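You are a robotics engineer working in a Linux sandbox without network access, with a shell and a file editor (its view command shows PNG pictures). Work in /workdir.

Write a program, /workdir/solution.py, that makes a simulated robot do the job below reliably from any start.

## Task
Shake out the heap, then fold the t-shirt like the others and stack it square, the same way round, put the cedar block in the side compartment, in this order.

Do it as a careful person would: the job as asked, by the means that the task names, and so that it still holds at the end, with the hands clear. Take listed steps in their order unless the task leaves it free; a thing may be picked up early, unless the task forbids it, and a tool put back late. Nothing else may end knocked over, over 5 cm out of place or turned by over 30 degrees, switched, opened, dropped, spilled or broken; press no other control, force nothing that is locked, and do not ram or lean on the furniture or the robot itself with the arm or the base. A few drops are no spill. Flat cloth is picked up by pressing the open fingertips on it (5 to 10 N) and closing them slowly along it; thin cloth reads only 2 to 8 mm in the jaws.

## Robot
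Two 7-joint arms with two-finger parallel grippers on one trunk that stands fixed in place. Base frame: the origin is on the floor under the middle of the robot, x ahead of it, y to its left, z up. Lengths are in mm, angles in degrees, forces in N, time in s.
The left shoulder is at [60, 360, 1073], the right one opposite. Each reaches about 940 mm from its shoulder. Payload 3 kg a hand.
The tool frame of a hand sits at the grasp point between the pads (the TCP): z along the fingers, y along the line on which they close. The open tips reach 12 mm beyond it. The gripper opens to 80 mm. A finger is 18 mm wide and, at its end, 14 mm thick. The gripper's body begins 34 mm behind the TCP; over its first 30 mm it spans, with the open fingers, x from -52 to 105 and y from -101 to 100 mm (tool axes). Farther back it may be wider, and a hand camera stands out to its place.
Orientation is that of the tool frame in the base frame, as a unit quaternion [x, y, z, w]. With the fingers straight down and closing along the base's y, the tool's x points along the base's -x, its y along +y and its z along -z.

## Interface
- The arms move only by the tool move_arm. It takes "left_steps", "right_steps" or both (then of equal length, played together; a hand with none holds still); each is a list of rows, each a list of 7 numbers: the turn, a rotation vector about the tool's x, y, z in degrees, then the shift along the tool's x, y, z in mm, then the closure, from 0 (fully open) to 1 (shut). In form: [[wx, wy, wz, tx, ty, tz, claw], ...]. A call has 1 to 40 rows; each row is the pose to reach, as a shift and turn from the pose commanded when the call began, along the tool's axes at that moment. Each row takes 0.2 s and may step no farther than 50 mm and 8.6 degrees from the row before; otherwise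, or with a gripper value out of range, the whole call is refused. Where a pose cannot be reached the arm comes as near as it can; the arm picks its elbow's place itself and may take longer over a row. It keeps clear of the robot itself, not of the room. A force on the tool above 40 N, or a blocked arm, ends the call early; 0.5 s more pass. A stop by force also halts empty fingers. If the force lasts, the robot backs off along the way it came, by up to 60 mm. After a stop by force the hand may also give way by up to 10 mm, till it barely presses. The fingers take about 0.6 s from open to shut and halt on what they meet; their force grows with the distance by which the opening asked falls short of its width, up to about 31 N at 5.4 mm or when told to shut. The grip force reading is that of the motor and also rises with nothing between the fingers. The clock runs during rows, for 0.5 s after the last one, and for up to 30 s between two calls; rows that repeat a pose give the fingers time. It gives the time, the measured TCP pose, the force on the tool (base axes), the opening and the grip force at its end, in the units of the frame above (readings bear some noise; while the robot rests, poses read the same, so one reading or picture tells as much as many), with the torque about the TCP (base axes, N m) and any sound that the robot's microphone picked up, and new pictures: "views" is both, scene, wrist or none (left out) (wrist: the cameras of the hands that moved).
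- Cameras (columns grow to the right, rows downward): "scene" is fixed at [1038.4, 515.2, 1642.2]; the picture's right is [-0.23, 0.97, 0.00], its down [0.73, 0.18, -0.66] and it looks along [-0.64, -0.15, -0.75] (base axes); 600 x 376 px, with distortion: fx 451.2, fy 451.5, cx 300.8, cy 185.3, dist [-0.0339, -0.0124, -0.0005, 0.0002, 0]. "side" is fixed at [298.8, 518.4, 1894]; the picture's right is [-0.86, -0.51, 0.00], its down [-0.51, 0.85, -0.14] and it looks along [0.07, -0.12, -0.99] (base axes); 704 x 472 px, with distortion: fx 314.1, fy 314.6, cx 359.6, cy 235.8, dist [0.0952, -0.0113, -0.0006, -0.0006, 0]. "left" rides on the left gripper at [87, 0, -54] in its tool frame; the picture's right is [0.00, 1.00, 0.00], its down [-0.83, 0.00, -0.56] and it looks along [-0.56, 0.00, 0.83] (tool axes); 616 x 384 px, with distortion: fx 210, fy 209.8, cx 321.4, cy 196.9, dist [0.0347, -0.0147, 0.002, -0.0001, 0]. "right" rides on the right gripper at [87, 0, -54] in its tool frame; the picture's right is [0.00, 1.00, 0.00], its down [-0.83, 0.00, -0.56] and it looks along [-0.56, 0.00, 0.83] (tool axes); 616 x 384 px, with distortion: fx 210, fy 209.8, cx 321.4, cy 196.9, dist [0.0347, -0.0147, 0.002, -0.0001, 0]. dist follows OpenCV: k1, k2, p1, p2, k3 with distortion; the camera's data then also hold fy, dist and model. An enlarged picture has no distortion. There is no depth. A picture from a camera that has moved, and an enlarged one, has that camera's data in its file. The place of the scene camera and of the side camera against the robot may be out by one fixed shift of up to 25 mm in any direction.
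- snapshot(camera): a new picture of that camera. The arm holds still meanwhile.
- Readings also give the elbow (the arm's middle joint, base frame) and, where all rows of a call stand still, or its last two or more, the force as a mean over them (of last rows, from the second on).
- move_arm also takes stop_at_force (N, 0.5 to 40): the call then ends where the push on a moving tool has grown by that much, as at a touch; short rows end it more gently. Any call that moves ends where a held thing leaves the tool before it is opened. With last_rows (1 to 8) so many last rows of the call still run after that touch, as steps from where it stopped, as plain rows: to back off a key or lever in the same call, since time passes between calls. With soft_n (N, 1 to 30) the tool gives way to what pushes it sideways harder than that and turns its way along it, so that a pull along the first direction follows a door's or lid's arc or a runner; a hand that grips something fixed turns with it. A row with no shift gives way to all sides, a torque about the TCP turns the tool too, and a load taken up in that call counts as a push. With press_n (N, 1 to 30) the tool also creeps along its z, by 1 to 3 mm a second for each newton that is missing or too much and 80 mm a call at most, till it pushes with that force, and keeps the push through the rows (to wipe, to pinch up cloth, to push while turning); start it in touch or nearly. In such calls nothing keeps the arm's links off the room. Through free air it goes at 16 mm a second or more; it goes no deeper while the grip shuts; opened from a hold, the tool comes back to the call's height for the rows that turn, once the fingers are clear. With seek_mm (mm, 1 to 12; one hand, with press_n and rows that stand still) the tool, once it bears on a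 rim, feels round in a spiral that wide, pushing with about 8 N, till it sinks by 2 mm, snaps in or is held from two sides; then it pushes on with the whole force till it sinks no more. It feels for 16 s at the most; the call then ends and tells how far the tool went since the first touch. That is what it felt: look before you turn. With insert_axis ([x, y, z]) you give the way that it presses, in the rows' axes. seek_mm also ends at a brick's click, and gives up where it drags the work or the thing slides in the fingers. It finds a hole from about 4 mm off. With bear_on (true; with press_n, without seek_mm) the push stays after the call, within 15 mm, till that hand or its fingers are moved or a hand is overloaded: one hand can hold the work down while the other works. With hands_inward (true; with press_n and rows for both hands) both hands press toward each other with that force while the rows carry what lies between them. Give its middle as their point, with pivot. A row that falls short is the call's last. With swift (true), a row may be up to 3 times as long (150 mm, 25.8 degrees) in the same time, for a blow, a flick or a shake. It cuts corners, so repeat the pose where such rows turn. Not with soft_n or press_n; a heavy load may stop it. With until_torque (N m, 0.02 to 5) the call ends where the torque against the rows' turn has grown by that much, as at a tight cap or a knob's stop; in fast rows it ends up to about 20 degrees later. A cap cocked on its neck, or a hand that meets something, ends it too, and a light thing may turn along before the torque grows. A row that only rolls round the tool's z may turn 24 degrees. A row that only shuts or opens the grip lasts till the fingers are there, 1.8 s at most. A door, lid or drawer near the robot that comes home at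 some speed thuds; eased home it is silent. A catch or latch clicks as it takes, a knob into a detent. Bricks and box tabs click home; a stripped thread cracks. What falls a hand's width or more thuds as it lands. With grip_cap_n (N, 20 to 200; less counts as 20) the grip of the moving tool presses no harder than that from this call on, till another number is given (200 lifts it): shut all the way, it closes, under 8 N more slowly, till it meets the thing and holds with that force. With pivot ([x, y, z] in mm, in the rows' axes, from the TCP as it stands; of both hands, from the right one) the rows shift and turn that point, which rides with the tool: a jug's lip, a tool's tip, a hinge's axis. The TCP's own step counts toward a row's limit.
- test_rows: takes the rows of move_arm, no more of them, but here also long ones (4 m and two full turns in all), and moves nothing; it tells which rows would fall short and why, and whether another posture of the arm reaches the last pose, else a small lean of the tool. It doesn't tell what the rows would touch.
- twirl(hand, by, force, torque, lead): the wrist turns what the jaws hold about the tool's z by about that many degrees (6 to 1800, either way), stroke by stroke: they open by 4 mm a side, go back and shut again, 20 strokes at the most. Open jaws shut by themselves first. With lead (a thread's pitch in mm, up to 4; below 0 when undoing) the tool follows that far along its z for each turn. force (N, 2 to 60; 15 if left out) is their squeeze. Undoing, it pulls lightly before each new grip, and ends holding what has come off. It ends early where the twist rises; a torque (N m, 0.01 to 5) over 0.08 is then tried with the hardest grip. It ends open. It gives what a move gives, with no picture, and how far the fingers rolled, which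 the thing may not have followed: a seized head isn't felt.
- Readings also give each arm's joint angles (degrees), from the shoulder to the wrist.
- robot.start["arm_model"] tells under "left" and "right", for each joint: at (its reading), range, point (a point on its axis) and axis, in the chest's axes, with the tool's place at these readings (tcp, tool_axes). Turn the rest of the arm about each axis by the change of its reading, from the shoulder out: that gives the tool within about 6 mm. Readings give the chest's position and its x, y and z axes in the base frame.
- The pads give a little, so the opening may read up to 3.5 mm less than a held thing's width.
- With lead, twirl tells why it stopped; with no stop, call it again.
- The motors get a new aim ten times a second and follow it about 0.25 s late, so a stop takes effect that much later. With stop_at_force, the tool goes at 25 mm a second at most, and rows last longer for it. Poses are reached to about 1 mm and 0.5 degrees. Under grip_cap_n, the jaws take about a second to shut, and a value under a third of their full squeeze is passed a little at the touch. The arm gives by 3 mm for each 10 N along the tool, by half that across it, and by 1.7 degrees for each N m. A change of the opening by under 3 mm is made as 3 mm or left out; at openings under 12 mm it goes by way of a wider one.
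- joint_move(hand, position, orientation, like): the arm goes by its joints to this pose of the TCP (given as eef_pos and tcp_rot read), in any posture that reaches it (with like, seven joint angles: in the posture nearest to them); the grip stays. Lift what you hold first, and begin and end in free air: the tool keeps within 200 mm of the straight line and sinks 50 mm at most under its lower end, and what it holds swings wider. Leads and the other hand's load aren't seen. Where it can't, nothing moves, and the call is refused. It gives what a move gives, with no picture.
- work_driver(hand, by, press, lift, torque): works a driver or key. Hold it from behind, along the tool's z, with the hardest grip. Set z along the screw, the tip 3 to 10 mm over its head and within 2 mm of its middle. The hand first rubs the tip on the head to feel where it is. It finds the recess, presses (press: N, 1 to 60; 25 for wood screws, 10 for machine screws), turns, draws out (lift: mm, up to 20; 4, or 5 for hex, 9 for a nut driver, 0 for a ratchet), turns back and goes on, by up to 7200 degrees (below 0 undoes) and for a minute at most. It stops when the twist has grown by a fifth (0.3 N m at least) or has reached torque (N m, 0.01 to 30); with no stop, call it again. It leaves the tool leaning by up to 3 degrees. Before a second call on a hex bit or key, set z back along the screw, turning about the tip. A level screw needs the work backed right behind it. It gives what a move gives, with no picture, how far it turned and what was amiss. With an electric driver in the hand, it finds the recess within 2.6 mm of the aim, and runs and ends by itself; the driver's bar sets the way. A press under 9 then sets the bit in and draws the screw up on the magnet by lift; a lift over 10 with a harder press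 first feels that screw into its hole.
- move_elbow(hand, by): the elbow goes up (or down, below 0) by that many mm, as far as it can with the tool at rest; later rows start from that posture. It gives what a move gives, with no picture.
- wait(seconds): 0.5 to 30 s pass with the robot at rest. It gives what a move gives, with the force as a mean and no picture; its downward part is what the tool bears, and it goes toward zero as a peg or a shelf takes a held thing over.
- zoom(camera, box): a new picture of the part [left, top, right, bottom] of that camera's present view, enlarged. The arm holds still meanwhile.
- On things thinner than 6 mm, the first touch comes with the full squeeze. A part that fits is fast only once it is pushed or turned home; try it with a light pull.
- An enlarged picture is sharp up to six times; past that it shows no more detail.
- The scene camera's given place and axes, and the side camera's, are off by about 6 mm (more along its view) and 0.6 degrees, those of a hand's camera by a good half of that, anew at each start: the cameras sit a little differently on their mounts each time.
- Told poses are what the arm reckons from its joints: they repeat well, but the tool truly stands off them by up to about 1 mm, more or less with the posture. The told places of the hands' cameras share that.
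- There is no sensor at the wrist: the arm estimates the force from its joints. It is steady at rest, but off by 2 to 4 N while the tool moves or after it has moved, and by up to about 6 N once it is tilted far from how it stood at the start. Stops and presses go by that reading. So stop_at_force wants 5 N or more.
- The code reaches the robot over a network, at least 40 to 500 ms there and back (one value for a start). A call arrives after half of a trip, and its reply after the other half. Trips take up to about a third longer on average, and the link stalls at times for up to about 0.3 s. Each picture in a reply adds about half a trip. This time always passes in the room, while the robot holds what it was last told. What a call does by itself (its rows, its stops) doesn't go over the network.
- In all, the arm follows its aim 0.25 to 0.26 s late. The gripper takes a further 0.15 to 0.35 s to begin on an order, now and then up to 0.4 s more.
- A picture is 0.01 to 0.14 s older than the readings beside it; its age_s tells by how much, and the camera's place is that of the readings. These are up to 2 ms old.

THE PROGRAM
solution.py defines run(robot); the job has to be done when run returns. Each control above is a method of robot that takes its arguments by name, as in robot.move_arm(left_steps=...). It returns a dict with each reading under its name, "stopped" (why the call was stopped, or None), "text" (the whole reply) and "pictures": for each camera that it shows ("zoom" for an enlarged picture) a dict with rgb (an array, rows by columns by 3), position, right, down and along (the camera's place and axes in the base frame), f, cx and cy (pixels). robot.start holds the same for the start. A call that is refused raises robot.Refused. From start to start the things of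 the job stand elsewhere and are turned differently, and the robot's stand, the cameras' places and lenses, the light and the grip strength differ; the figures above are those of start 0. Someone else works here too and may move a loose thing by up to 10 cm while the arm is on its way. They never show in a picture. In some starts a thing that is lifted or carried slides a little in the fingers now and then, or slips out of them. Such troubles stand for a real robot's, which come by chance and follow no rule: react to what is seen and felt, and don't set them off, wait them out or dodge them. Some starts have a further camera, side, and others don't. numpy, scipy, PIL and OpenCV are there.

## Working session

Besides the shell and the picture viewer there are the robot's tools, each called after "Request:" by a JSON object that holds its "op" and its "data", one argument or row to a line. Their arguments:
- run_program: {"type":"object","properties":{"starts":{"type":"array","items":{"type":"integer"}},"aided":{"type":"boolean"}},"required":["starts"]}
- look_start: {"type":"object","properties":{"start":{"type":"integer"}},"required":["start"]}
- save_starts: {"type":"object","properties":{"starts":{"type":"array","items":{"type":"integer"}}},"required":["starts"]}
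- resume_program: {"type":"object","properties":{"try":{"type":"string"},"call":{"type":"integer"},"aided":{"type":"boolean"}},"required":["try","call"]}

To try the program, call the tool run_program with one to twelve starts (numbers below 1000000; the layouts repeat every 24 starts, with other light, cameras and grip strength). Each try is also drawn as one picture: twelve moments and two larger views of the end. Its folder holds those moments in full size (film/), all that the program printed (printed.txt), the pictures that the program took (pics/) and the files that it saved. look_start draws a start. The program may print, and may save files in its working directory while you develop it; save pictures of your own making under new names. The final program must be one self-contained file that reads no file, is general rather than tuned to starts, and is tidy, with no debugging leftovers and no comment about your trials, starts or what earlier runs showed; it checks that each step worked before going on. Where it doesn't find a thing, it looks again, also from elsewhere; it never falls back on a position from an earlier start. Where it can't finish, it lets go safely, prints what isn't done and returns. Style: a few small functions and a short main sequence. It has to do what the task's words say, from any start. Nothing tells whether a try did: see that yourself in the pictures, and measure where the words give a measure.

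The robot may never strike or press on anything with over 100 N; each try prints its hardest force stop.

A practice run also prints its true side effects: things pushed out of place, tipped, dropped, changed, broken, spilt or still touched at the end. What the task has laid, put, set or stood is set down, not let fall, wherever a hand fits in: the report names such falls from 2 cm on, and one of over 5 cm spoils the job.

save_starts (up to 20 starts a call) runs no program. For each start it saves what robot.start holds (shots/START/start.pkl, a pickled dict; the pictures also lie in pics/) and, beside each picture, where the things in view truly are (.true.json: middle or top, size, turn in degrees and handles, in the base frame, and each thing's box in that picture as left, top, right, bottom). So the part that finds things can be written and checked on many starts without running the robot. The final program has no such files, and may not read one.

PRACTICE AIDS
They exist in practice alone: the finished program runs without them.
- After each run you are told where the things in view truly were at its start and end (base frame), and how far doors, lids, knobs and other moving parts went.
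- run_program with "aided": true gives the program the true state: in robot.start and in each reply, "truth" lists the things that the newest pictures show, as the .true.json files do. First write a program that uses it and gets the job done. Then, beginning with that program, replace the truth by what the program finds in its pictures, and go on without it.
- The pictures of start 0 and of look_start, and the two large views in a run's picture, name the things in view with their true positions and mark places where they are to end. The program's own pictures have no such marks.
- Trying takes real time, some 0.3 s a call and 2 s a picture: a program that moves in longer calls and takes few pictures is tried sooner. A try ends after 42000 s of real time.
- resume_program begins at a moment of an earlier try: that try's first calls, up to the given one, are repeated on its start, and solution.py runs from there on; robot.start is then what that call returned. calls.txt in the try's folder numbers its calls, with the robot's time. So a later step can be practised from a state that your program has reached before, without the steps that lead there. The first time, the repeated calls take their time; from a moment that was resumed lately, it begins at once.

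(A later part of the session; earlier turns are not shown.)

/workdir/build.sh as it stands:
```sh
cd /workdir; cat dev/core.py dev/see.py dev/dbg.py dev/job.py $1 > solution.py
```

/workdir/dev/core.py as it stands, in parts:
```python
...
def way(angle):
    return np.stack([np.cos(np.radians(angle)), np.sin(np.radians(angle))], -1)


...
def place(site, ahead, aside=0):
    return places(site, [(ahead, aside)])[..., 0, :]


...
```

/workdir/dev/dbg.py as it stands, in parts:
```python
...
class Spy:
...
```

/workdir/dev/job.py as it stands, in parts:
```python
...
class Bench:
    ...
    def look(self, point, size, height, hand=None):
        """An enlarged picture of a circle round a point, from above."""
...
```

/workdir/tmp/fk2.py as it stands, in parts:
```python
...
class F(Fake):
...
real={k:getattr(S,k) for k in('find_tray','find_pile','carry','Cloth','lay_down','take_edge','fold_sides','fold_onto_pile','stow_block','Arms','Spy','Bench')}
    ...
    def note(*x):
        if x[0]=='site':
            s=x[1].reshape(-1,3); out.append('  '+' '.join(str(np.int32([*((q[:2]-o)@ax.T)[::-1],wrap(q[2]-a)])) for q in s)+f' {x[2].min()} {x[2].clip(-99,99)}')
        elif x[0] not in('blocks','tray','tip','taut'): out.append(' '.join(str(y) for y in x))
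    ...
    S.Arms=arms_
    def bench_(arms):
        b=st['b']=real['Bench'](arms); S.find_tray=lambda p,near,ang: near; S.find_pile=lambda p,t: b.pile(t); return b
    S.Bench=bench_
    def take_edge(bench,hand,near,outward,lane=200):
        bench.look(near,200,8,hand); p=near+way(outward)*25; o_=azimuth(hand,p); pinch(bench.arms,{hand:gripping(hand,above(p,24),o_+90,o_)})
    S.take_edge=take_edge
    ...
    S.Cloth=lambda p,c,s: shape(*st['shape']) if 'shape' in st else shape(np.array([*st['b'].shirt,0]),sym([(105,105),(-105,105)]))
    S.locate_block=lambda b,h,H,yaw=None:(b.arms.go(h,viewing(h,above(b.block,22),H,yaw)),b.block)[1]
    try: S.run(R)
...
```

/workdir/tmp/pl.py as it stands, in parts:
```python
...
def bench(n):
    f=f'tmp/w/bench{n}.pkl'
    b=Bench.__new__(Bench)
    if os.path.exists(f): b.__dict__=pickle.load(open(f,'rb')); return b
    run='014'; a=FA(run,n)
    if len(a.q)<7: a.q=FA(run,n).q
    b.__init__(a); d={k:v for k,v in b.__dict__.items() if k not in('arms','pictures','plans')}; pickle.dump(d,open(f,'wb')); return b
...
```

```bash
cd /workdir && cat > dev/w.py <<'EOF'


PATIENCE_S = 450
_run = run
_print = print
def print(*a):
    note('PRINT', *a); _print(*a)
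def run(robot):
    try:
        _run(Spy(robot))
    except Exception:
        note('CRASH', traceback.format_exc()); _print(traceback.format_exc()[-600:])
EOF
python - <<'EOF'
import re
s=open('/workdir/tmp/fk2.py').read()
s=s.replace("def bench_(arms):\n        b=st['b']=real['Bench'](arms);","def bench_(arms,nearer):\n        b=st['b']=real['Bench'](arms,nearer);")
s=s.replace("def take_edge(bench,hand,near,outward,lane=200):\n        bench.look(near,200,8,hand); p=near+way(outward)*25;","def take_edge(bench,hand,site,lane=200):\n        bench.look(site,200,8,hand); p=place(site,25);")
s=s.replace("S.locate_block=lambda b,h,H,yaw=None:","S.find_block0=None; S.locate_block=lambda b,h,H,yaw=None:")
open('/workdir/tmp/fk2.py','w').write(s)
EOF
sh build.sh dev/w.py && timeout 560 python tmp/fk2.py 97 101 104 96
```

```text
97 A sim 208 cpu 23 worst [ 704  104 -141   16]
bench [622.8 564.1 281.5] [609.1 591.4 373.1] [ 552.6 -376.9] [477.5 -96.   10. ]
  [111 270  31] [ 396  109 -116] 35 [35 67 99 54 99 99 41 99 99 58 99 99 99 60 99 72 76 48 48 44]
  [-326  143  -97] 64 [99 99 97 64 79 72 99 99]
  [ 219  268 -146] 60 [60 99 99 64 99 65 99 91]
  [227 127 -39] 107 [99 99 99 99 99 99 99]
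  [ 35 396 152] 19 [77 99 99 19 53 99 99 99 32]
flat 0.8 [622.7 124.6  62.8]
neck [717.8 310.7  62.6] [ 661.6 -127.3] 221 [-205.4   71.7] [69.1]
strip [660.1 105.   31.7] neck [226.    0.2] 0 [[-89, -89, -89, -89, -89, -89, -89], [89, 89, 89, 89, 89, 89, 89]]
  [ 394  106 -118] 42 [63 99 99 99 62 99 67 69 47 49 42]
stack [-113.   -93.6] [112.4  91.5] [225.4 185.2] misfit 4 bulge 2 [[-92, -92, -92, -92, -92], [90, 90, 90, 90, 90]]
collar -1
route ('left', array([587.2, 438.4, 371.5]), 5)
PRINT 97 A sim 208 cpu 23 worst [ 704  104 -141   16]
101 C sim 215 cpu 23 worst [ 711  104 -153   62]
bench [781.2 635.2 281. ] [766.3 661.3 372.9] [ 700.7 -380.6] [614.  -50.5 170. ]
  [ 41 133  15] [ 342   73 -122] -10 [  2   9  99  21  99  99  82  15  99   7  99  99  99  17   9  56  99  99 -10  43]
  [-321  145  -96] 62 [99 99 99 62 74 67 99 99]
  [236  81 -52] 35 [37 41 99 35 36 99 99 99]
  [157  69 -13] 83 [90 99 99 83 99 99 83]
  [118 364 172] 21 [34 21 99 33 44 99 71 99 21]
flat 0.8 [720.9 195.5  82. ]
neck [750.3 402.7  81.9] [840.3 -29.3] 223 [-205.5   73.4] [67.8]
strip [672.6  88.   15.4] neck [226.   -0.2] 0 [[-89, -89, -89, -89, -89, -89, -89], [89, 89, 89, 89, 89, 89, 89]]
  [ 340   72 -122] -8 [ 4 99 99 99 16  6 56 99 99 -8 43]
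stack [-113.   -93.8] [112.1  92.2] [225.  186.1] misfit 4 bulge 2 [[-92, -92, -92, -92, -92], [90, 90, 90, 90, 90]]
collar -1
route ('left', array([744.4, 509.9, 371. ]), 5)
PRINT 101 C sim 215 cpu 23 worst [ 711  104 -153   62]
104 B sim 220 cpu 23 worst [ 704  104 -144   89]
bench [622.2 867.8 269. ] [612.5 898.5 360. ] [ 553.  -136.3] [460. 191. 170.]
  [-489  120   67] [ 127   80 -119] -20 [ -2  28  98  99  99 -20  99  99 -16  24  99  99  99  99  63  99  34  40  24  31]
  [-318  138  -94] 60 [99 72 99 60 82 81 99 99]
  [-346  125  -92] 63 [99 69 99 63 77 99 99 99]
  [202 119 -29] 76 [99 99 99 76 99 99 99]
  [102 378 165] 24 [99 31 99 24 53 99 99 33 31]
flat 0.8 [590.6 453.2  75. ]
neck [644.5 654.9  75. ] [681.2 215.4] 222 [-205.2   73.4] [74.7]
strip [ 515.9 -200.5   67.8] neck [226.   -0.2] 0 [[-89, -89, -89, -89, -89, -89, -89], [89, 89, 89, 89, 89, 89, 89]]
  [ 141   79 -112] 23 [26 99 99 99 99 60 99 48 30 23 39]
stack [-113.5  -93.7] [111.7  91.9] [225.1 185.6] misfit 4 bulge 2 [[-91, -92, -92, -92, -92], [90, 90, 90, 89, 89]]
collar -1
route ('left', array([560.2, 752.8, 359. ]), 5)
PRINT 104 B sim 220 cpu 23 worst [ 704  104 -144   89]
96 I sim 224 cpu 15 worst [ 705  104 -140   94]
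bench [ 82.2 875.3 320.5] [ 54.5 887.6 412.4] [780.9 123.6] [509. 282.  40.]
  [-313   37   -5] [ 108  184 -152] -20 [  4 -20  35  91  99  99  25  99  99   4  99  99  99  99  99  -4  13  -6 -14  38]
  [-526   20   68] -3 [54 99 -3  9 -3 99 99 39]
  [-336  116 -114] 56 [58 67 83 67 56 73 99 99]
  [215 231 -56] 50 [99 50 99 59 99 69 99]
  [-25 369 124] -12 [ 99 -12  50   0  27  99  99  -7  -4]
flat 0.8 [452.8 570.8  84.5]
neck [474.3 778.9  84.8] [581.5 351.4] 216 [-205.7   66.4] [22.3]
strip [646.4 105.2  45. ] neck [226.   0.] 0 [[-89, -89, -89, -89, -89, -89, -89], [89, 89, 89, 89, 89, 89, 89]]
  [ 108  184 -153] -13 [  2  99  99  99  99  99  -6  12  -5 -13  37]
stack [-113.4  -94.1] [111.8  92.4] [225.1 186.5] misfit 4 bulge 2 [[-92, -92, -92, -92, -92], [90, 90, 90, 90, 90]]
collar 0
route ('left', array([133.5, 755.3, 410.5]), 5)
PRINT 96 I sim 224 cpu 15 worst [ 705  104 -140   94]
```

```bash
cd /workdir && cp dev/core.py dev/core_018.py && cp dev/see.py dev/see_018.py && cp dev/job.py dev/job_018.py && sh build.sh dev/w.py && python -c "import ast;ast.parse(open('solution.py').read())" && rm -f log.txt
```

```text
(no output)
```

Request:
{"op": "run_program", "data": {
  "starts": [144,147,149,153,146,167,152,157,155,159,148,145],
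  "aided": true
}}

```text
start 144: the program ran to its end; ended at 503 s after 198 calls; force stops 0; side effects: none; picture: runs/018_start144/film.png
truly, at the start (base frame, mm): yellow t-shirt middle [767.0, 113.0, 806.0], its own corners (two of the hem, then the upper outer ends) [[751.0, 103.0, 781.0], [817.0, 93.0, 781.0], [859.0, 88.0, 785.0], [668.0, 107.0, 781.0]], the middle of its top edge [857.0, 41.0, 781.0], 24% lying open; cedar block middle [512.0, 281.0, 791.0], turned -50.0 degrees; side compartment top [172.0, 808.0, 785.0], turned -39.0 degrees; checked napkin middle [638.0, 330.0, 803.0], its own corners [[724.0, 372.0, 807.0], [702.0, 295.0, 796.0], [684.0, 267.0, 794.0], [559.0, 309.0, 780.0]], 25% lying open; battery middle [658.0, 530.0, 805.0], turned -3.0 degrees; battery middle [689.0, 499.0, 805.0], turned -154.0 degrees
truly, at the end (base frame, mm): yellow t-shirt middle [304.0, 550.0, 794.0], its own corners (two of the hem, then the upper outer ends) [[452.0, 396.0, 782.0], [352.0, 428.0, 785.0], [197.0, 666.0, 781.0], [347.0, 415.0, 803.0]], the middle of its top edge [208.0, 609.0, 792.0], 40% lying open; cedar block middle [139.0, 759.0, 796.0], turned -39.0 degrees; side compartment top [172.0, 808.0, 785.0], turned -39.0 degrees; folded t-shirt middle [58.0, 894.0, 816.0], turned -38.0 degrees; folded t-shirt middle [57.0, 902.0, 795.0], turned -41.0 degrees; linen tray middle [84.0, 880.0, 791.0], turned -39.0 degrees
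truly, parts that move: sorting table right drawer slides from 0 (shut) to 288 (open) mm: 0 at the start, 0 to 0 on the way, 0 at the end; viewer switch turns from 0 (shut) to 60 (open) degrees: 0 at the start, 0 to 0 on the way, 0 at the end; viewer contact arm turns from 0 (shut) to 100 (open) degrees: 100 at the start, 100 to 100 on the way, 100 at the end; shavings drawer slides from 0 (shut) to 45 (open) mm: 0 at the start, 0 to 0 on the way, 0 at the end; sorting table middle drawer slides from 0 (shut) to 288 (open) mm: 0 at the start, 0 to 0 on the way, 0 at the end; hole punch lever turns from 0 (shut) to 40 (open) degrees: -0 at the start, -0 to -0 on the way, -0 at the end; desk stapler lever turns from 0 (shut) to 36 (open) degrees: -0 at the start, -0 to -0 on the way, -0 at the end; staple hatch turns from 0 (shut) to 100 (open) degrees: -0 at the start, -0 to -0 on the way, -0 at the end
Beginning the shirt again: an arm could not get where it was to go.
Beginning the shirt again: the shirt does not lie flat.
Beginning the shirt again: the shirt does not lie flat.
The t-shirt is not folded and stacked neatly: the edge of the shirt could not be picked up.

start 147: the program ran to its end; ended at 508 s after 250 calls; force stops 0; side effects: child tee on the floor; picture: runs/018_start147/film.png
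truly, at the start (base frame, mm): yellow t-shirt middle [762.0, 104.0, 806.0], its own corners (two of the hem, then the upper outer ends) [[745.0, 96.0, 781.0], [809.0, 78.0, 781.0], [849.0, 66.0, 785.0], [664.0, 112.0, 781.0]], the middle of its top edge [841.0, 20.0, 781.0], 24% lying open; cedar block middle [480.0, 340.0, 791.0], turned -51.0 degrees; side compartment top [187.0, 825.0, 785.0], turned -40.0 degrees; battery middle [622.0, 566.0, 805.0], turned -3.0 degrees; battery middle [654.0, 534.0, 805.0], turned -154.0 degrees; checked napkin middle [603.0, 366.0, 803.0], its own corners [[689.0, 407.0, 807.0], [666.0, 330.0, 796.0], [649.0, 302.0, 794.0], [524.0, 344.0, 780.0]], 25% lying open
truly, at the end (base frame, mm): yellow t-shirt middle [485.0, 234.0, 31.0], its own corners (two of the hem, then the upper outer ends) [[375.0, 316.0, 3.0], [437.0, 181.0, 1.0], [509.0, 164.0, 11.0], [586.0, 174.0, 8.0]], the middle of its top edge [541.0, 286.0, 34.0], 20% lying open; cedar block middle [154.0, 779.0, 796.0], turned -41.0 degrees; side compartment top [187.0, 825.0, 785.0], turned -40.0 degrees; folded t-shirt middle [74.0, 912.0, 816.0], turned -38.0 degrees; folded t-shirt middle [73.0, 921.0, 795.0], turned -41.0 degrees; linen tray middle [100.0, 898.0, 791.0], turned -40.0 degrees; repeat switch middle [192.0, 1288.0, 842.0], slid to 0.0 (shut 0.0, open 30.0)
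truly, parts that move: repeat switch slides from 0 (shut) to 30 (open) mm: 0 at the start, 0 to 0 on the way, 0 at the end; sorting table right drawer slides from 0 (shut) to 288 (open) mm: 0 at the start, 0 to 0 on the way, 0 at the end; viewer switch turns from 0 (shut) to 60 (open) degrees: 0 at the start, 0 to 0 on the way, 0 at the end; viewer contact arm turns from 0 (shut) to 100 (open) degrees: 100 at the start, 100 to 100 on the way, 100 at the end; shavings drawer slides from 0 (shut) to 45 (open) mm: 0 at the start, 0 to 0 on the way, 0 at the end; desk stapler lever turns from 0 (shut) to 36 (open) degrees: -0 at the start, -0 to -0 on the way, -0 at the end; sorting table middle drawer slides from 0 (shut) to 288 (open) mm: 0 at the start, 0 to 0 on the way, 0 at the end; hole punch lever turns from 0 (shut) to 40 (open) degrees: -0 at the start, -0 to -0 on the way, -0 at the end
Beginning the shirt again: the sides are not folded evenly.
Beginning the shirt again: the shirt is not where it was.
Beginning the shirt again: the fingers caught no cloth.
Beginning the shirt again: the fingers caught no cloth.
Beginning the shirt again: the fingers caught no cloth.
Beginning the shirt again: the fingers caught no cloth.
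Beginning the shirt again: the fingers caught no cloth.
Beginning the shirt again: the fingers caught no cloth.
The t-shirt is not folded and stacked neatly: the fingers caught no cloth.

start 149: the program ran to its end; ended at 58 s after 38 calls; force stops 0; side effects: none; picture: runs/018_start149/film.png
truly, at the start (base frame, mm): yellow t-shirt middle [692.0, -383.0, 806.0], its own corners (two of the hem, then the upper outer ends) [[675.0, -374.0, 781.0], [702.0, -435.0, 781.0], [719.0, -474.0, 785.0], [636.0, -302.0, 781.0]], the middle of its top edge [678.0, -497.0, 781.0], 24% lying open; cedar block middle [615.0, -51.0, 791.0], turned -93.0 degrees; side compartment top [801.0, 523.0, 785.0], turned -79.0 degrees; checked napkin middle [735.0, -117.0, 803.0], its own corners [[825.0, -149.0, 808.0], [754.0, -188.0, 796.0], [723.0, -195.0, 795.0], [665.0, -76.0, 780.0]], 25% lying open
truly, at the end (base frame, mm): yellow t-shirt middle [692.0, -383.0, 806.0], its own corners (two of the hem, then the upper outer ends) [[675.0, -374.0, 781.0], [702.0, -435.0, 781.0], [719.0, -474.0, 785.0], [636.0, -302.0, 781.0]], the middle of its top edge [678.0, -497.0, 781.0], 24% lying open; cedar block middle [615.0, -51.0, 791.0], turned -93.0 degrees; side compartment top [801.0, 523.0, 785.0], turned -79.0 degrees; folded t-shirt middle [769.0, 662.0, 816.0], turned -78.0 degrees; folded t-shirt middle [773.0, 669.0, 795.0], turned -80.0 degrees; linen tray middle [780.0, 634.0, 791.0], turned -79.0 degrees; checked napkin middle [735.0, -117.0, 803.0], its own corners [[825.0, -149.0, 808.0], [754.0, -188.0, 796.0], [723.0, -195.0, 795.0], [665.0, -76.0, 780.0]], 25% lying open
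Nothing is done: the tray is not where it was.

start 153: the program ran to its end; ended at 511 s after 229 calls; force stops 0; side effects: none; picture: runs/018_start153/film.png
truly, at the start (base frame, mm): yellow t-shirt middle [678.0, -366.0, 806.0], its own corners (two of the hem, then the upper outer ends) [[662.0, -356.0, 781.0], [684.0, -419.0, 781.0], [699.0, -458.0, 785.0], [627.0, -281.0, 781.0]], the middle of its top edge [657.0, -479.0, 781.0], 24% lying open; cedar block middle [640.0, -46.0, 791.0], turned -100.0 degrees; side compartment top [757.0, 539.0, 785.0], turned -81.0 degrees; checked napkin middle [735.0, -117.0, 803.0], its own corners [[825.0, -149.0, 807.0], [755.0, -188.0, 796.0], [723.0, -195.0, 794.0], [664.0, -77.0, 780.0]], 25% lying open; sorting table middle drawer middle [761.0, 150.0, 683.0], slid to 0.0 (shut 0.0, open 288.0); battery middle [890.0, 10.0, 805.0], turned -48.0 degrees
truly, at the end (base frame, mm): yellow t-shirt middle [721.0, 217.0, 788.0], its own corners (two of the hem, then the upper outer ends) [[598.0, 86.0, 782.0], [684.0, 67.0, 782.0], [939.0, 124.0, 789.0], [599.0, 414.0, 781.0]], the middle of its top edge [837.0, 354.0, 789.0], 74% lying open; cedar block middle [695.0, 529.0, 796.0], turned -81.0 degrees; side compartment top [756.0, 541.0, 785.0], turned -81.0 degrees; folded t-shirt middle [729.0, 681.0, 816.0], turned -80.0 degrees; folded t-shirt middle [733.0, 688.0, 795.0], turned -82.0 degrees; linen tray middle [738.0, 653.0, 791.0], turned -81.0 degrees; photo slide middle [850.0, -405.0, 781.0], turned -84.0 degrees; photo slide middle [850.0, -340.0, 781.0], turned -91.0 degrees; photo slide middle [850.0, -470.0, 781.0], turned -90.0 degrees
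truly, parts that move: sorting table middle drawer slides from 0 (shut) to 288 (open) mm: 0 at the start, 0 to 0 on the way, 0 at the end; viewer switch turns from 0 (shut) to 60 (open) degrees: 0 at the start, 0 to 0 on the way, 0 at the end; viewer contact arm turns from 0 (shut) to 100 (open) degrees: 100 at the start, 100 to 100 on the way, 100 at the end; shavings drawer slides from 0 (shut) to 45 (open) mm: 0 at the start, 0 to 0 on the way, 0 at the end; sharpener crank turns from 0 (shut) to 360 (open) degrees: 0 at the start, 0 to 0 on the way, 0 at the end; coin counter switch slides from 0 (shut) to 25 (open) mm: 0 at the start, 0 to 0 on the way, 0 at the end; desk stapler lever turns from 0 (shut) to 36 (open) degrees: -0 at the start, -0 to -0 on the way, -0 at the end; staple hatch turns from 0 (shut) to 100 (open) degrees: -0 at the start, -0 to -0 on the way, -0 at the end
Beginning the shirt again: the collar does not show.
Beginning the shirt again: an arm could not get where it was to go.
The t-shirt is not folded and stacked neatly: the shirt does not lie flat.

start 146: the program ran to its end; ended at 378 s after 157 calls; force stops 0; side effects: none; picture: runs/018_start146/film.png
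truly, at the start (base frame, mm): yellow t-shirt middle [734.0, -437.0, 806.0], its own corners (two of the hem, then the upper outer ends) [[717.0, -429.0, 781.0], [747.0, -489.0, 781.0], [766.0, -527.0, 785.0], [673.0, -359.0, 781.0]], the middle of its top edge [727.0, -552.0, 781.0], 24% lying open; cedar block middle [667.0, -99.0, 791.0], turned -70.0 degrees; side compartment top [799.0, 508.0, 785.0], turned -97.0 degrees; checked napkin middle [785.0, -167.0, 803.0], its own corners [[875.0, -199.0, 807.0], [805.0, -238.0, 796.0], [773.0, -245.0, 794.0], [714.0, -127.0, 780.0]], 25% lying open; sorting table middle drawer middle [811.0, 100.0, 683.0], slid to 0.0 (shut 0.0, open 288.0); battery middle [940.0, -40.0, 805.0], turned -48.0 degrees
truly, at the end (base frame, mm): yellow t-shirt middle [814.0, 654.0, 844.0], its own corners (two of the hem, then the upper outer ends) [[892.0, 688.0, 830.0], [879.0, 606.0, 838.0], [861.0, 662.0, 829.0], [892.0, 626.0, 842.0]], the middle of its top edge [922.0, 639.0, 829.0], 27% lying open; cedar block middle [741.0, 520.0, 796.0], turned -97.0 degrees; side compartment top [799.0, 515.0, 785.0], turned -97.0 degrees; folded t-shirt middle [811.0, 658.0, 816.0], turned -96.0 degrees; folded t-shirt middle [817.0, 663.0, 795.0], turned -98.0 degrees; linen tray middle [812.0, 628.0, 791.0], turned -97.0 degrees
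truly, parts that move: sorting table middle drawer slides from 0 (shut) to 288 (open) mm: 0 at the start, 0 to 0 on the way, 0 at the end; viewer switch turns from 0 (shut) to 60 (open) degrees: 0 at the start, 0 to 0 on the way, 0 at the end; viewer contact arm turns from 0 (shut) to 100 (open) degrees: 100 at the start, 100 to 100 on the way, 100 at the end; shavings drawer slides from 0 (shut) to 45 (open) mm: 0 at the start, 0 to 0 on the way, 0 at the end; sharpener crank turns from 0 (shut) to 360 (open) degrees: 0 at the start, 0 to 0 on the way, 0 at the end; number wheel turns from 0 (shut) to 270 (open) degrees: 0 at the start, 0 to 0 on the way, 0 at the end; desk stapler lever turns from 0 (shut) to 36 (open) degrees: -0 at the start, -0 to -0 on the way, -0 at the end
Beginning the block again: stopped in row 7 (left hand): the held thing left the tool; the commanded pose is now the measured one.

start 167: the program ran to its end; ended at 558 s after 246 calls; force stops 0; side effects: none; picture: runs/018_start167/film.png
truly, at the start (base frame, mm): yellow t-shirt middle [728.0, -429.0, 806.0], its own corners (two of the hem, then the upper outer ends) [[710.0, -423.0, 781.0], [746.0, -479.0, 781.0], [770.0, -514.0, 785.0], [659.0, -358.0, 781.0]], the middle of its top edge [733.0, -544.0, 781.0], 24% lying open; cedar block middle [654.0, -102.0, 791.0], turned -92.0 degrees; side compartment top [784.0, 483.0, 785.0], turned -99.0 degrees
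truly, at the end (base frame, mm): yellow t-shirt middle [786.0, 639.0, 846.0], its own corners (two of the hem, then the upper outer ends) [[871.0, 667.0, 830.0], [857.0, 616.0, 843.0], [863.0, 632.0, 847.0], [849.0, 598.0, 854.0]], the middle of its top edge [893.0, 612.0, 832.0], 26% lying open; cedar block middle [721.0, 500.0, 796.0], turned -100.0 degrees; side compartment top [783.0, 491.0, 785.0], turned -99.0 degrees; folded t-shirt middle [802.0, 632.0, 816.0], turned -98.0 degrees; folded t-shirt middle [808.0, 638.0, 795.0], turned -101.0 degrees; linen tray middle [801.0, 602.0, 791.0], turned -99.0 degrees
truly, parts that move: viewer switch turns from 0 (shut) to 60 (open) degrees: 0 at the start, 0 to 0 on the way, 0 at the end; viewer contact arm turns from 0 (shut) to 100 (open) degrees: 100 at the start, 100 to 100 on the way, 100 at the end; shavings drawer slides from 0 (shut) to 45 (open) mm: 0 at the start, 0 to 0 on the way, 0 at the end; number wheel turns from 0 (shut) to 270 (open) degrees: 0 at the start, 0 to 0 on the way, 0 at the end; desk stapler lever turns from 0 (shut) to 36 (open) degrees: -0 at the start, -0 to -0 on the way, -0 at the end; repeat switch slides from 0 (shut) to 30 (open) mm: 0 at the start, 0 to 0 on the way, 0 at the end; adding machine plus key slides from 0 (shut) to 4 (open) mm: -0 at the start, -0 to -0 on the way, -0 at the end; adding machine three key slides from 0 (shut) to 4 (open) mm: -0 at the start, -0 to -0 on the way, -0 at the end
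Beginning the shirt again: the collar does not show.

start 152: the program ran to its end; ended at 457 s after 223 calls; force stops 8, the hardest at 98 N; side effects: child tee on the floor; picture: runs/018_start152/film.png
truly, at the start (base frame, mm): yellow t-shirt middle [555.0, -139.0, 806.0], its own corners (two of the hem, then the upper outer ends) [[538.0, -132.0, 781.0], [570.0, -191.0, 781.0], [590.0, -228.0, 785.0], [492.0, -64.0, 781.0]], the middle of its top edge [552.0, -254.0, 781.0], 24% lying open; cedar block middle [466.0, 190.0, 791.0], turned -98.0 degrees; side compartment top [625.0, 755.0, 785.0], turned -91.0 degrees; photo slide middle [700.0, -90.0, 781.0], turned -91.0 degrees; checked napkin middle [585.0, 133.0, 803.0], its own corners [[675.0, 101.0, 807.0], [604.0, 62.0, 796.0], [573.0, 55.0, 794.0], [514.0, 173.0, 780.0]], 25% lying open; photo slide middle [700.0, -155.0, 781.0], turned -84.0 degrees; photo slide middle [700.0, -220.0, 781.0], turned -90.0 degrees; coin saucer middle [770.0, 40.0, 789.0], turned 90.0 degrees; viewer switch middle [800.0, -211.0, 816.0], turned to 0.0 degrees (shut 0.0, open 60.0); viewer contact arm middle [894.0, -195.0, 903.0], turned to 100.0 degrees (shut 0.0, open 100.0); slide viewer middle [843.0, -163.0, 827.0], turned -79.0 degrees; battery middle [740.0, 260.0, 805.0], turned -48.0 degrees; blunt pencil middle [725.0, -300.0, 783.0], turned -90.0 degrees; battery middle [740.0, 215.0, 805.0], turned 161.0 degrees; battery middle [800.0, 170.0, 805.0], turned -157.0 degrees
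truly, at the end (base frame, mm): yellow t-shirt middle [383.0, 655.0, 17.0], its own corners (two of the hem, then the upper outer ends) [[387.0, 474.0, 3.0], [459.0, 657.0, 32.0], [386.0, 887.0, 9.0], [348.0, 507.0, 1.0]], the middle of its top edge [415.0, 721.0, 2.0], 31% lying open; cedar block middle [566.0, 754.0, 796.0], turned -90.0 degrees; side compartment top [628.0, 759.0, 785.0], turned -91.0 degrees; folded t-shirt middle [626.0, 901.0, 816.0], turned -90.0 degrees; folded t-shirt middle [631.0, 907.0, 795.0], turned -93.0 degrees; linen tray middle [630.0, 872.0, 791.0], turned -91.0 degrees; sharpener crank middle [870.0, -456.0, 838.0], turned to 0.0 degrees (shut 0.0, open 360.0); blunt pencil middle [726.0, -352.0, 783.0], turned -84.0 degrees; viewer contact arm middle [894.0, -195.0, 903.0], turned to 100.0 degrees (shut 0.0, open 100.0); blunt pencil middle [725.0, -326.0, 783.0], turned -87.0 degrees; blunt pencil middle [725.0, -300.0, 783.0], turned -90.0 degrees; shavings drawer middle [863.0, -400.0, 799.0], slid to 0.0 (shut 0.0, open 45.0); viewer switch middle [800.0, -211.0, 816.0], turned to 0.0 degrees (shut 0.0, open 60.0); photo slide middle [700.0, -220.0, 781.0], turned -90.0 degrees
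truly, parts that move: viewer switch turns from 0 (shut) to 60 (open) degrees: 0 at the start, 0 to 0 on the way, 0 at the end; viewer contact arm turns from 0 (shut) to 100 (open) degrees: 100 at the start, 100 to 100 on the way, 100 at the end; sharpener crank turns from 0 (shut) to 360 (open) degrees: 0 at the start, 0 to 0 on the way, 0 at the end; shavings drawer slides from 0 (shut) to 45 (open) mm: 0 at the start, 0 to 0 on the way, 0 at the end; desk stapler lever turns from 0 (shut) to 36 (open) degrees: -0 at the start, -0 to -0 on the way, -0 at the end; cash box catch turns from 0 (shut) to 90 (open) degrees: 0 at the start, 0 to 0 on the way, 0 at the end; cash box lid turns from 0 (shut) to 110 (open) degrees: -0 at the start, -0 to -0 on the way, -0 at the end
Beginning the shirt again: an arm could not get where it was to go.
Beginning the shirt again: stopped in row 21 (left hand): the force on the tool passed its limit at 40 N (the readings are from after the stop); the commanded pose is now the measured one.
Beginning the shirt again: the shirt does not lie flat.
Beginning the shirt again: an arm could not get where it was to go.
Beginning the shirt again: the shirt is not where it was.
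Beginning the shirt again: stopped in row 2 (right hand): the force on the tool passed its limit at 84 N (the readings are from after the stop); the commanded pose is now the measured one.
Beginning the shirt again: stopped in row 2 (right hand): the force on the tool passed its limit at 98 N (the readings are from after the stop); the commanded pose is now the measured one.
Beginning the shirt again: stopped in row 2 (right hand): the force on the tool passed its limit at 92 N (the readings are from after the stop); the commanded pose is now the measured one.
Beginning the shirt again: stopped in row 2 (right hand): the force on the tool passed its limit at 78 N (the readings are from after the stop); the commanded pose is now the measured one.
Beginning the shirt again: stopped in row 2 (right hand): the force on the tool passed its limit at 96 N (the readings are from after the stop); the commanded pose is now the measured one.
Beginning the shirt again: stopped in row 2 (right hand): the force on the tool passed its limit at 73 N (the readings are from after the stop); the commanded pose is now the measured one.
The t-shirt is not folded and stacked neatly: stopped in row 2 (right hand): the force on the tool passed its limit at 93 N (the readings are from after the stop); the commanded pose is now the measured one.

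start 157: the program ran to its end; ended at 556 s after 192 calls; force stops 0; side effects: none; picture: runs/018_start157/film.png
truly, at the start (base frame, mm): yellow t-shirt middle [542.0, -75.0, 806.0], its own corners (two of the hem, then the upper outer ends) [[524.0, -67.0, 781.0], [555.0, -126.0, 781.0], [575.0, -164.0, 785.0], [480.0, 3.0, 781.0]], the middle of its top edge [536.0, -189.0, 781.0], 24% lying open; cedar block middle [461.0, 201.0, 791.0], turned -98.0 degrees; side compartment top [598.0, 818.0, 785.0], turned -106.0 degrees; viewer contact arm middle [894.0, -195.0, 903.0], turned to 100.0 degrees (shut 0.0, open 100.0); photo slide middle [700.0, -90.0, 781.0], turned -91.0 degrees; photo slide middle [700.0, -155.0, 781.0], turned -84.0 degrees; viewer switch middle [800.0, -212.0, 816.0], turned to 0.0 degrees (shut 0.0, open 60.0); slide viewer middle [843.0, -163.0, 827.0], turned -79.0 degrees; photo slide middle [700.0, -220.0, 781.0], turned -90.0 degrees; coin saucer middle [770.0, 40.0, 789.0], turned 90.0 degrees; checked napkin middle [585.0, 132.0, 803.0], its own corners [[675.0, 101.0, 807.0], [604.0, 62.0, 796.0], [573.0, 55.0, 794.0], [514.0, 173.0, 780.0]], 25% lying open; blunt pencil middle [725.0, -300.0, 783.0], turned -90.0 degrees; blunt pencil middle [725.0, -326.0, 783.0], turned -87.0 degrees; blunt pencil middle [725.0, -352.0, 783.0], turned -84.0 degrees; battery middle [800.0, 170.0, 805.0], turned -157.0 degrees
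truly, at the end (base frame, mm): yellow t-shirt middle [603.0, 495.0, 791.0], its own corners (two of the hem, then the upper outer ends) [[426.0, 507.0, 782.0], [398.0, 424.0, 785.0], [742.0, 426.0, 790.0], [664.0, 534.0, 781.0]], the middle of its top edge [733.0, 513.0, 783.0], 61% lying open; cedar block middle [540.0, 829.0, 796.0], turned -109.0 degrees; side compartment top [598.0, 818.0, 785.0], turned -106.0 degrees; folded t-shirt middle [634.0, 956.0, 816.0], turned -105.0 degrees; folded t-shirt middle [641.0, 960.0, 795.0], turned -108.0 degrees; sharpener crank middle [870.0, -456.0, 838.0], turned to 0.0 degrees (shut 0.0, open 360.0); linen tray middle [630.0, 926.0, 791.0], turned -106.0 degrees; blunt pencil middle [725.0, -352.0, 783.0], turned -84.0 degrees; viewer contact arm middle [894.0, -195.0, 903.0], turned to 100.0 degrees (shut 0.0, open 100.0); blunt pencil middle [725.0, -326.0, 783.0], turned -87.0 degrees; blunt pencil middle [725.0, -300.0, 783.0], turned -90.0 degrees; shavings drawer middle [863.0, -400.0, 799.0], slid to 0.0 (shut 0.0, open 45.0); viewer switch middle [800.0, -212.0, 816.0], turned to 0.0 degrees (shut 0.0, open 60.0); photo slide middle [700.0, -220.0, 781.0], turned -90.0 degrees
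truly, parts that move: viewer contact arm turns from 0 (shut) to 100 (open) degrees: 100 at the start, 100 to 100 on the way, 100 at the end; viewer switch turns from 0 (shut) to 60 (open) degrees: 0 at the start, 0 to 0 on the way, 0 at the end; sharpener crank turns from 0 (shut) to 360 (open) degrees: 0 at the start, 0 to 0 on the way, 0 at the end; shavings drawer slides from 0 (shut) to 45 (open) mm: 0 at the start, 0 to 0 on the way, 0 at the end
Beginning the shirt again: the sides are not folded evenly.
Beginning the shirt again: the shirt does not lie flat.
The t-shirt is not folded and stacked neatly: the shirt does not lie flat.

start 155: the program ran to its end; ended at 315 s after 147 calls; force stops 0; side effects: none; picture: runs/018_start155/film.png
truly, at the start (base frame, mm): yellow t-shirt middle [637.0, -725.0, 806.0], its own corners (two of the hem, then the upper outer ends) [[620.0, -716.0, 781.0], [647.0, -777.0, 781.0], [664.0, -816.0, 785.0], [581.0, -644.0, 781.0]], the middle of its top edge [623.0, -839.0, 781.0], 24% lying open; cedar block middle [565.0, -395.0, 791.0], turned -82.0 degrees; side compartment top [701.0, 216.0, 785.0], turned -84.0 degrees; checked napkin middle [685.0, -467.0, 803.0], its own corners [[775.0, -499.0, 807.0], [705.0, -538.0, 796.0], [673.0, -545.0, 794.0], [614.0, -427.0, 780.0]], 25% lying open
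truly, at the end (base frame, mm): yellow t-shirt middle [668.0, 360.0, 844.0], its own corners (two of the hem, then the upper outer ends) [[718.0, 398.0, 836.0], [723.0, 318.0, 829.0], [692.0, 356.0, 837.0], [749.0, 343.0, 836.0]], the middle of its top edge [779.0, 355.0, 828.0], 28% lying open; cedar block middle [637.0, 208.0, 796.0], turned -85.0 degrees; side compartment top [700.0, 218.0, 785.0], turned -85.0 degrees; folded t-shirt middle [683.0, 360.0, 816.0], turned -84.0 degrees; folded t-shirt middle [688.0, 366.0, 795.0], turned -86.0 degrees; linen tray middle [690.0, 330.0, 791.0], turned -85.0 degrees; checked napkin middle [685.0, -467.0, 803.0], its own corners [[775.0, -499.0, 807.0], [705.0, -538.0, 796.0], [673.0, -545.0, 794.0], [614.0, -427.0, 780.0]], 25% lying open; battery middle [840.0, -385.0, 805.0], turned 161.0 degrees; battery middle [840.0, -340.0, 805.0], turned -48.0 degrees; rechargeable battery middle [900.0, -385.0, 805.0], turned -180.0 degrees; battery middle [900.0, -430.0, 805.0], turned -157.0 degrees; rechargeable battery middle [900.0, -340.0, 805.0], turned -71.0 degrees
truly, parts that move: viewer switch turns from 0 (shut) to 60 (open) degrees: 0 at the start, 0 to 0 on the way, 0 at the end; viewer contact arm turns from 0 (shut) to 100 (open) degrees: 100 at the start, 100 to 100 on the way, 100 at the end; number wheel turns from 0 (shut) to 270 (open) degrees: 0 at the start, 0 to 0 on the way, 0 at the end; desk stapler lever turns from 0 (shut) to 36 (open) degrees: -0 at the start, -0 to -0 on the way, -0 at the end; repeat switch slides from 0 (shut) to 30 (open) mm: 0 at the start, 0 to 0 on the way, 0 at the end; adding machine plus key slides from 0 (shut) to 4 (open) mm: -0 at the start, -0 to -0 on the way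, -0 at the end; adding machine zero key slides from 0 (shut) to 4 (open) mm: -0 at the start, -0 to -0 on the way, -0 at the end; adding machine three key slides from 0 (shut) to 4 (open) mm: -0 at the start, -0 to -0 on the way, -0 at the end

start 159: the program ran to its end; ended at 543 s after 247 calls; force stops 0; side effects: none; picture: runs/018_start159/film.png
truly, at the start (base frame, mm): yellow t-shirt middle [616.0, -556.0, 806.0], its own corners (two of the hem, then the upper outer ends) [[598.0, -551.0, 781.0], [636.0, -606.0, 781.0], [660.0, -640.0, 785.0], [545.0, -488.0, 781.0]], the middle of its top edge [625.0, -671.0, 781.0], 24% lying open; cedar block middle [593.0, -198.0, 791.0], turned -95.0 degrees; side compartment top [674.0, 369.0, 785.0], turned -101.0 degrees; checked napkin middle [685.0, -267.0, 803.0], its own corners [[775.0, -299.0, 807.0], [705.0, -338.0, 796.0], [673.0, -345.0, 794.0], [614.0, -227.0, 780.0]], 25% lying open; photo slide middle [800.0, -490.0, 781.0], turned -91.0 degrees
truly, at the end (base frame, mm): yellow t-shirt middle [644.0, 101.0, 787.0], its own corners (two of the hem, then the upper outer ends) [[789.0, -103.0, 790.0], [898.0, 185.0, 786.0], [589.0, 348.0, 782.0], [512.0, -105.0, 791.0]], the middle of its top edge [516.0, 143.0, 782.0], 80% lying open; cedar block middle [615.0, 380.0, 796.0], turned 79.0 degrees; side compartment top [674.0, 372.0, 785.0], turned -101.0 degrees; folded t-shirt middle [697.0, 511.0, 816.0], turned -100.0 degrees; folded t-shirt middle [704.0, 517.0, 795.0], turned -103.0 degrees; linen tray middle [696.0, 483.0, 791.0], turned -101.0 degrees; checked napkin middle [679.0, -271.0, 801.0], its own corners [[783.0, -277.0, 809.0], [713.0, -342.0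, 793.0], [656.0, -352.0, 783.0], [612.0, -232.0, 780.0]], 29% lying open; photo slide middle [800.0, -490.0, 781.0], turned -91.0 degrees; coin saucer middle [870.0, -360.0, 789.0], turned 90.0 degrees; photo slide middle [800.0, -555.0, 781.0], turned -84.0 degrees
truly, parts that move: viewer switch turns from 0 (shut) to 60 (open) degrees: 0 at the start, 0 to 0 on the way, 0 at the end; viewer contact arm turns from 0 (shut) to 100 (open) degrees: 100 at the start, 100 to 100 on the way, 100 at the end; shavings drawer slides from 0 (shut) to 45 (open) mm: 0 at the start, 0 to 0 on the way, 0 at the end; sharpener crank turns from 0 (shut) to 360 (open) degrees: 0 at the start, 0 to 0 on the way, 0 at the end; number wheel turns from 0 (shut) to 270 (open) degrees: 0 at the start, 0 to 0 on the way, 0 at the end; desk stapler lever turns from 0 (shut) to 36 (open) degrees: -0 at the start, -0 to -0 on the way, -0 at the end; repeat switch slides from 0 (shut) to 30 (open) mm: 0 at the start, 0 to 0 on the way, 0 at the end; adding machine plus key slides from 0 (shut) to 4 (open) mm: -0 at the start, -0 to -0 on the way, -0 at the end
Beginning the shirt again: the folded shirt does not sit square on the pile.
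Beginning the shirt again: the hands hold the shirt by the wrong places.
Beginning the shirt again: stopped in row 4 (right hand): the held thing left the tool; the commanded pose is now the measured one.
The t-shirt is not folded and stacked neatly: the collar does not show.

start 148: the program ran to its end; ended at 537 s after 232 calls; force stops 0; side effects: none; picture: runs/018_start148/film.png
truly, at the start (base frame, mm): yellow t-shirt middle [658.0, -478.0, 806.0], its own corners (two of the hem, then the upper outer ends) [[640.0, -472.0, 781.0], [677.0, -528.0, 781.0], [701.0, -563.0, 785.0], [589.0, -408.0, 781.0]], the middle of its top edge [664.0, -593.0, 781.0], 24% lying open; cedar block middle [607.0, -148.0, 791.0], turned -85.0 degrees; side compartment top [812.0, 462.0, 785.0], turned -76.0 degrees; checked napkin middle [735.0, -217.0, 803.0], its own corners [[825.0, -249.0, 807.0], [755.0, -288.0, 796.0], [723.0, -295.0, 794.0], [664.0, -177.0, 780.0]], 25% lying open
truly, at the end (base frame, mm): yellow t-shirt middle [644.0, 175.0, 791.0], its own corners (two of the hem, then the upper outer ends) [[535.0, -16.0, 770.0], [577.0, 214.0, 782.0], [877.0, 223.0, 786.0], [650.0, 212.0, 781.0]], the middle of its top edge [645.0, 322.0, 783.0], 47% lying open; cedar block middle [748.0, 440.0, 796.0], turned -75.0 degrees; side compartment top [810.0, 463.0, 785.0], turned -75.0 degrees; folded t-shirt middle [770.0, 597.0, 816.0], turned -74.0 degrees; folded t-shirt middle [773.0, 606.0, 795.0], turned -77.0 degrees; linen tray middle [781.0, 572.0, 791.0], turned -75.0 degrees; checked napkin middle [735.0, -217.0, 803.0], its own corners [[825.0, -249.0, 807.0], [755.0, -288.0, 796.0], [723.0, -295.0, 794.0], [664.0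, -177.0, 780.0]], 25% lying open; photo slide middle [850.0, -440.0, 781.0], turned -91.0 degrees
truly, parts that move: viewer switch turns from 0 (shut) to 60 (open) degrees: 0 at the start, 0 to 0 on the way, 0 at the end; viewer contact arm turns from 0 (shut) to 100 (open) degrees: 100 at the start, 100 to 100 on the way, 100 at the end; shavings drawer slides from 0 (shut) to 45 (open) mm: 0 at the start, 0 to 0 on the way, 0 at the end; sharpener crank turns from 0 (shut) to 360 (open) degrees: 0 at the start, 0 to 0 on the way, 0 at the end; number wheel turns from 0 (shut) to 270 (open) degrees: 0 at the start, 0 to 0 on the way, 0 at the end; desk stapler lever turns from 0 (shut) to 36 (open) degrees: -0 at the start, -0 to -0 on the way, -0 at the end; repeat switch slides from 0 (shut) to 30 (open) mm: 0 at the start, 0 to 0 on the way, 0 at the end; adding machine plus key slides from 0 (shut) to 4 (open) mm: -0 at the start, -0 to -0 on the way, -0 at the end
Beginning the shirt again: the folded shirt does not sit square on the pile.
Beginning the shirt again: the shirt does not lie flat.
The t-shirt is not folded and stacked neatly: the shirt does not lie flat.

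start 145: the program ran to its end; ended at 375 s after 145 calls; force stops 0; side effects: none; picture: runs/018_start145/film.png
truly, at the start (base frame, mm): yellow t-shirt middle [552.0, -377.0, 806.0], its own corners (two of the hem, then the upper outer ends) [[535.0, -369.0, 781.0], [565.0, -429.0, 781.0], [584.0, -467.0, 785.0], [492.0, -299.0, 781.0]], the middle of its top edge [544.0, -492.0, 781.0], 24% lying open; cedar block middle [478.0, -95.0, 791.0], turned -85.0 degrees; side compartment top [649.0, 459.0, 785.0], turned -78.0 degrees; checked napkin middle [585.0, -167.0, 803.0], its own corners [[675.0, -199.0, 807.0], [605.0, -238.0, 796.0], [573.0, -245.0, 794.0], [514.0, -127.0, 780.0]], 25% lying open; photo slide middle [700.0, -390.0, 781.0], turned -91.0 degrees; photo slide middle [700.0, -455.0, 781.0], turned -84.0 degrees; photo slide middle [700.0, -520.0, 781.0], turned -90.0 degrees; battery middle [740.0, -40.0, 805.0], turned -48.0 degrees; coin saucer middle [770.0, -260.0, 789.0], turned 90.0 degrees; rechargeable battery middle [800.0, -40.0, 805.0], turned -71.0 degrees; battery middle [740.0, -85.0, 805.0], turned 161.0 degrees; viewer switch middle [800.0, -511.0, 816.0], turned to 0.0 degrees (shut 0.0, open 60.0); blunt pencil middle [725.0, -600.0, 783.0], turned -90.0 degrees; slide viewer middle [843.0, -463.0, 827.0], turned -79.0 degrees
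truly, at the end (base frame, mm): yellow t-shirt middle [606.0, 593.0, 842.0], its own corners (two of the hem, then the upper outer ends) [[646.0, 651.0, 843.0], [669.0, 573.0, 836.0], [652.0, 617.0, 827.0], [688.0, 589.0, 836.0]], the middle of its top edge [725.0, 610.0, 827.0], 29% lying open; cedar block middle [589.0, 435.0, 796.0], turned -78.0 degrees; side compartment top [647.0, 455.0, 785.0], turned -78.0 degrees; folded t-shirt middle [612.0, 592.0, 816.0], turned -76.0 degrees; folded t-shirt middle [616.0, 599.0, 795.0], turned -79.0 degrees; linen tray middle [623.0, 565.0, 791.0], turned -78.0 degrees; viewer contact arm middle [894.0, -495.0, 903.0], turned to 100.0 degrees (shut 0.0, open 100.0); photo slide middle [700.0, -390.0, 781.0], turned -91.0 degrees; viewer switch middle [800.0, -511.0, 816.0], turned to 0.0 degrees (shut 0.0, open 60.0); photo slide middle [700.0, -455.0, 781.0], turned -84.0 degrees; slide viewer middle [843.0, -463.0, 827.0], turned -79.0 degrees; photo slide middle [700.0, -520.0, 781.0], turned -90.0 degrees; coin saucer middle [770.0, -260.0, 789.0], turned 90.0 degrees; repeat switch middle [946.0, 776.0, 842.0], slid to 0.0 (shut 0.0, open 30.0)
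truly, parts that move: viewer switch turns from 0 (shut) to 60 (open) degrees: 0 at the start, 0 to 0 on the way, 0 at the end; viewer contact arm turns from 0 (shut) to 100 (open) degrees: 100 at the start, 100 to 100 on the way, 100 at the end; repeat switch slides from 0 (shut) to 30 (open) mm: 0 at the start, 0 to 0 on the way, 0 at the end; shavings drawer slides from 0 (shut) to 45 (open) mm: 0 at the start, 0 to 0 on the way, 0 at the end; sharpener crank turns from 0 (shut) to 360 (open) degrees: 0 at the start, 0 to 0 on the way, 0 at the end; desk stapler lever turns from 0 (shut) to 36 (open) degrees: -0 at the start, -0 to -0 on the way, -0 at the end; number wheel turns from 0 (shut) to 270 (open) degrees: 0 at the start, 0 to 0 on the way, 0 at the end; staple hatch turns from 0 (shut) to 100 (open) degrees: -0 at the start, -0 to -0 on the way, -0 at the end
```

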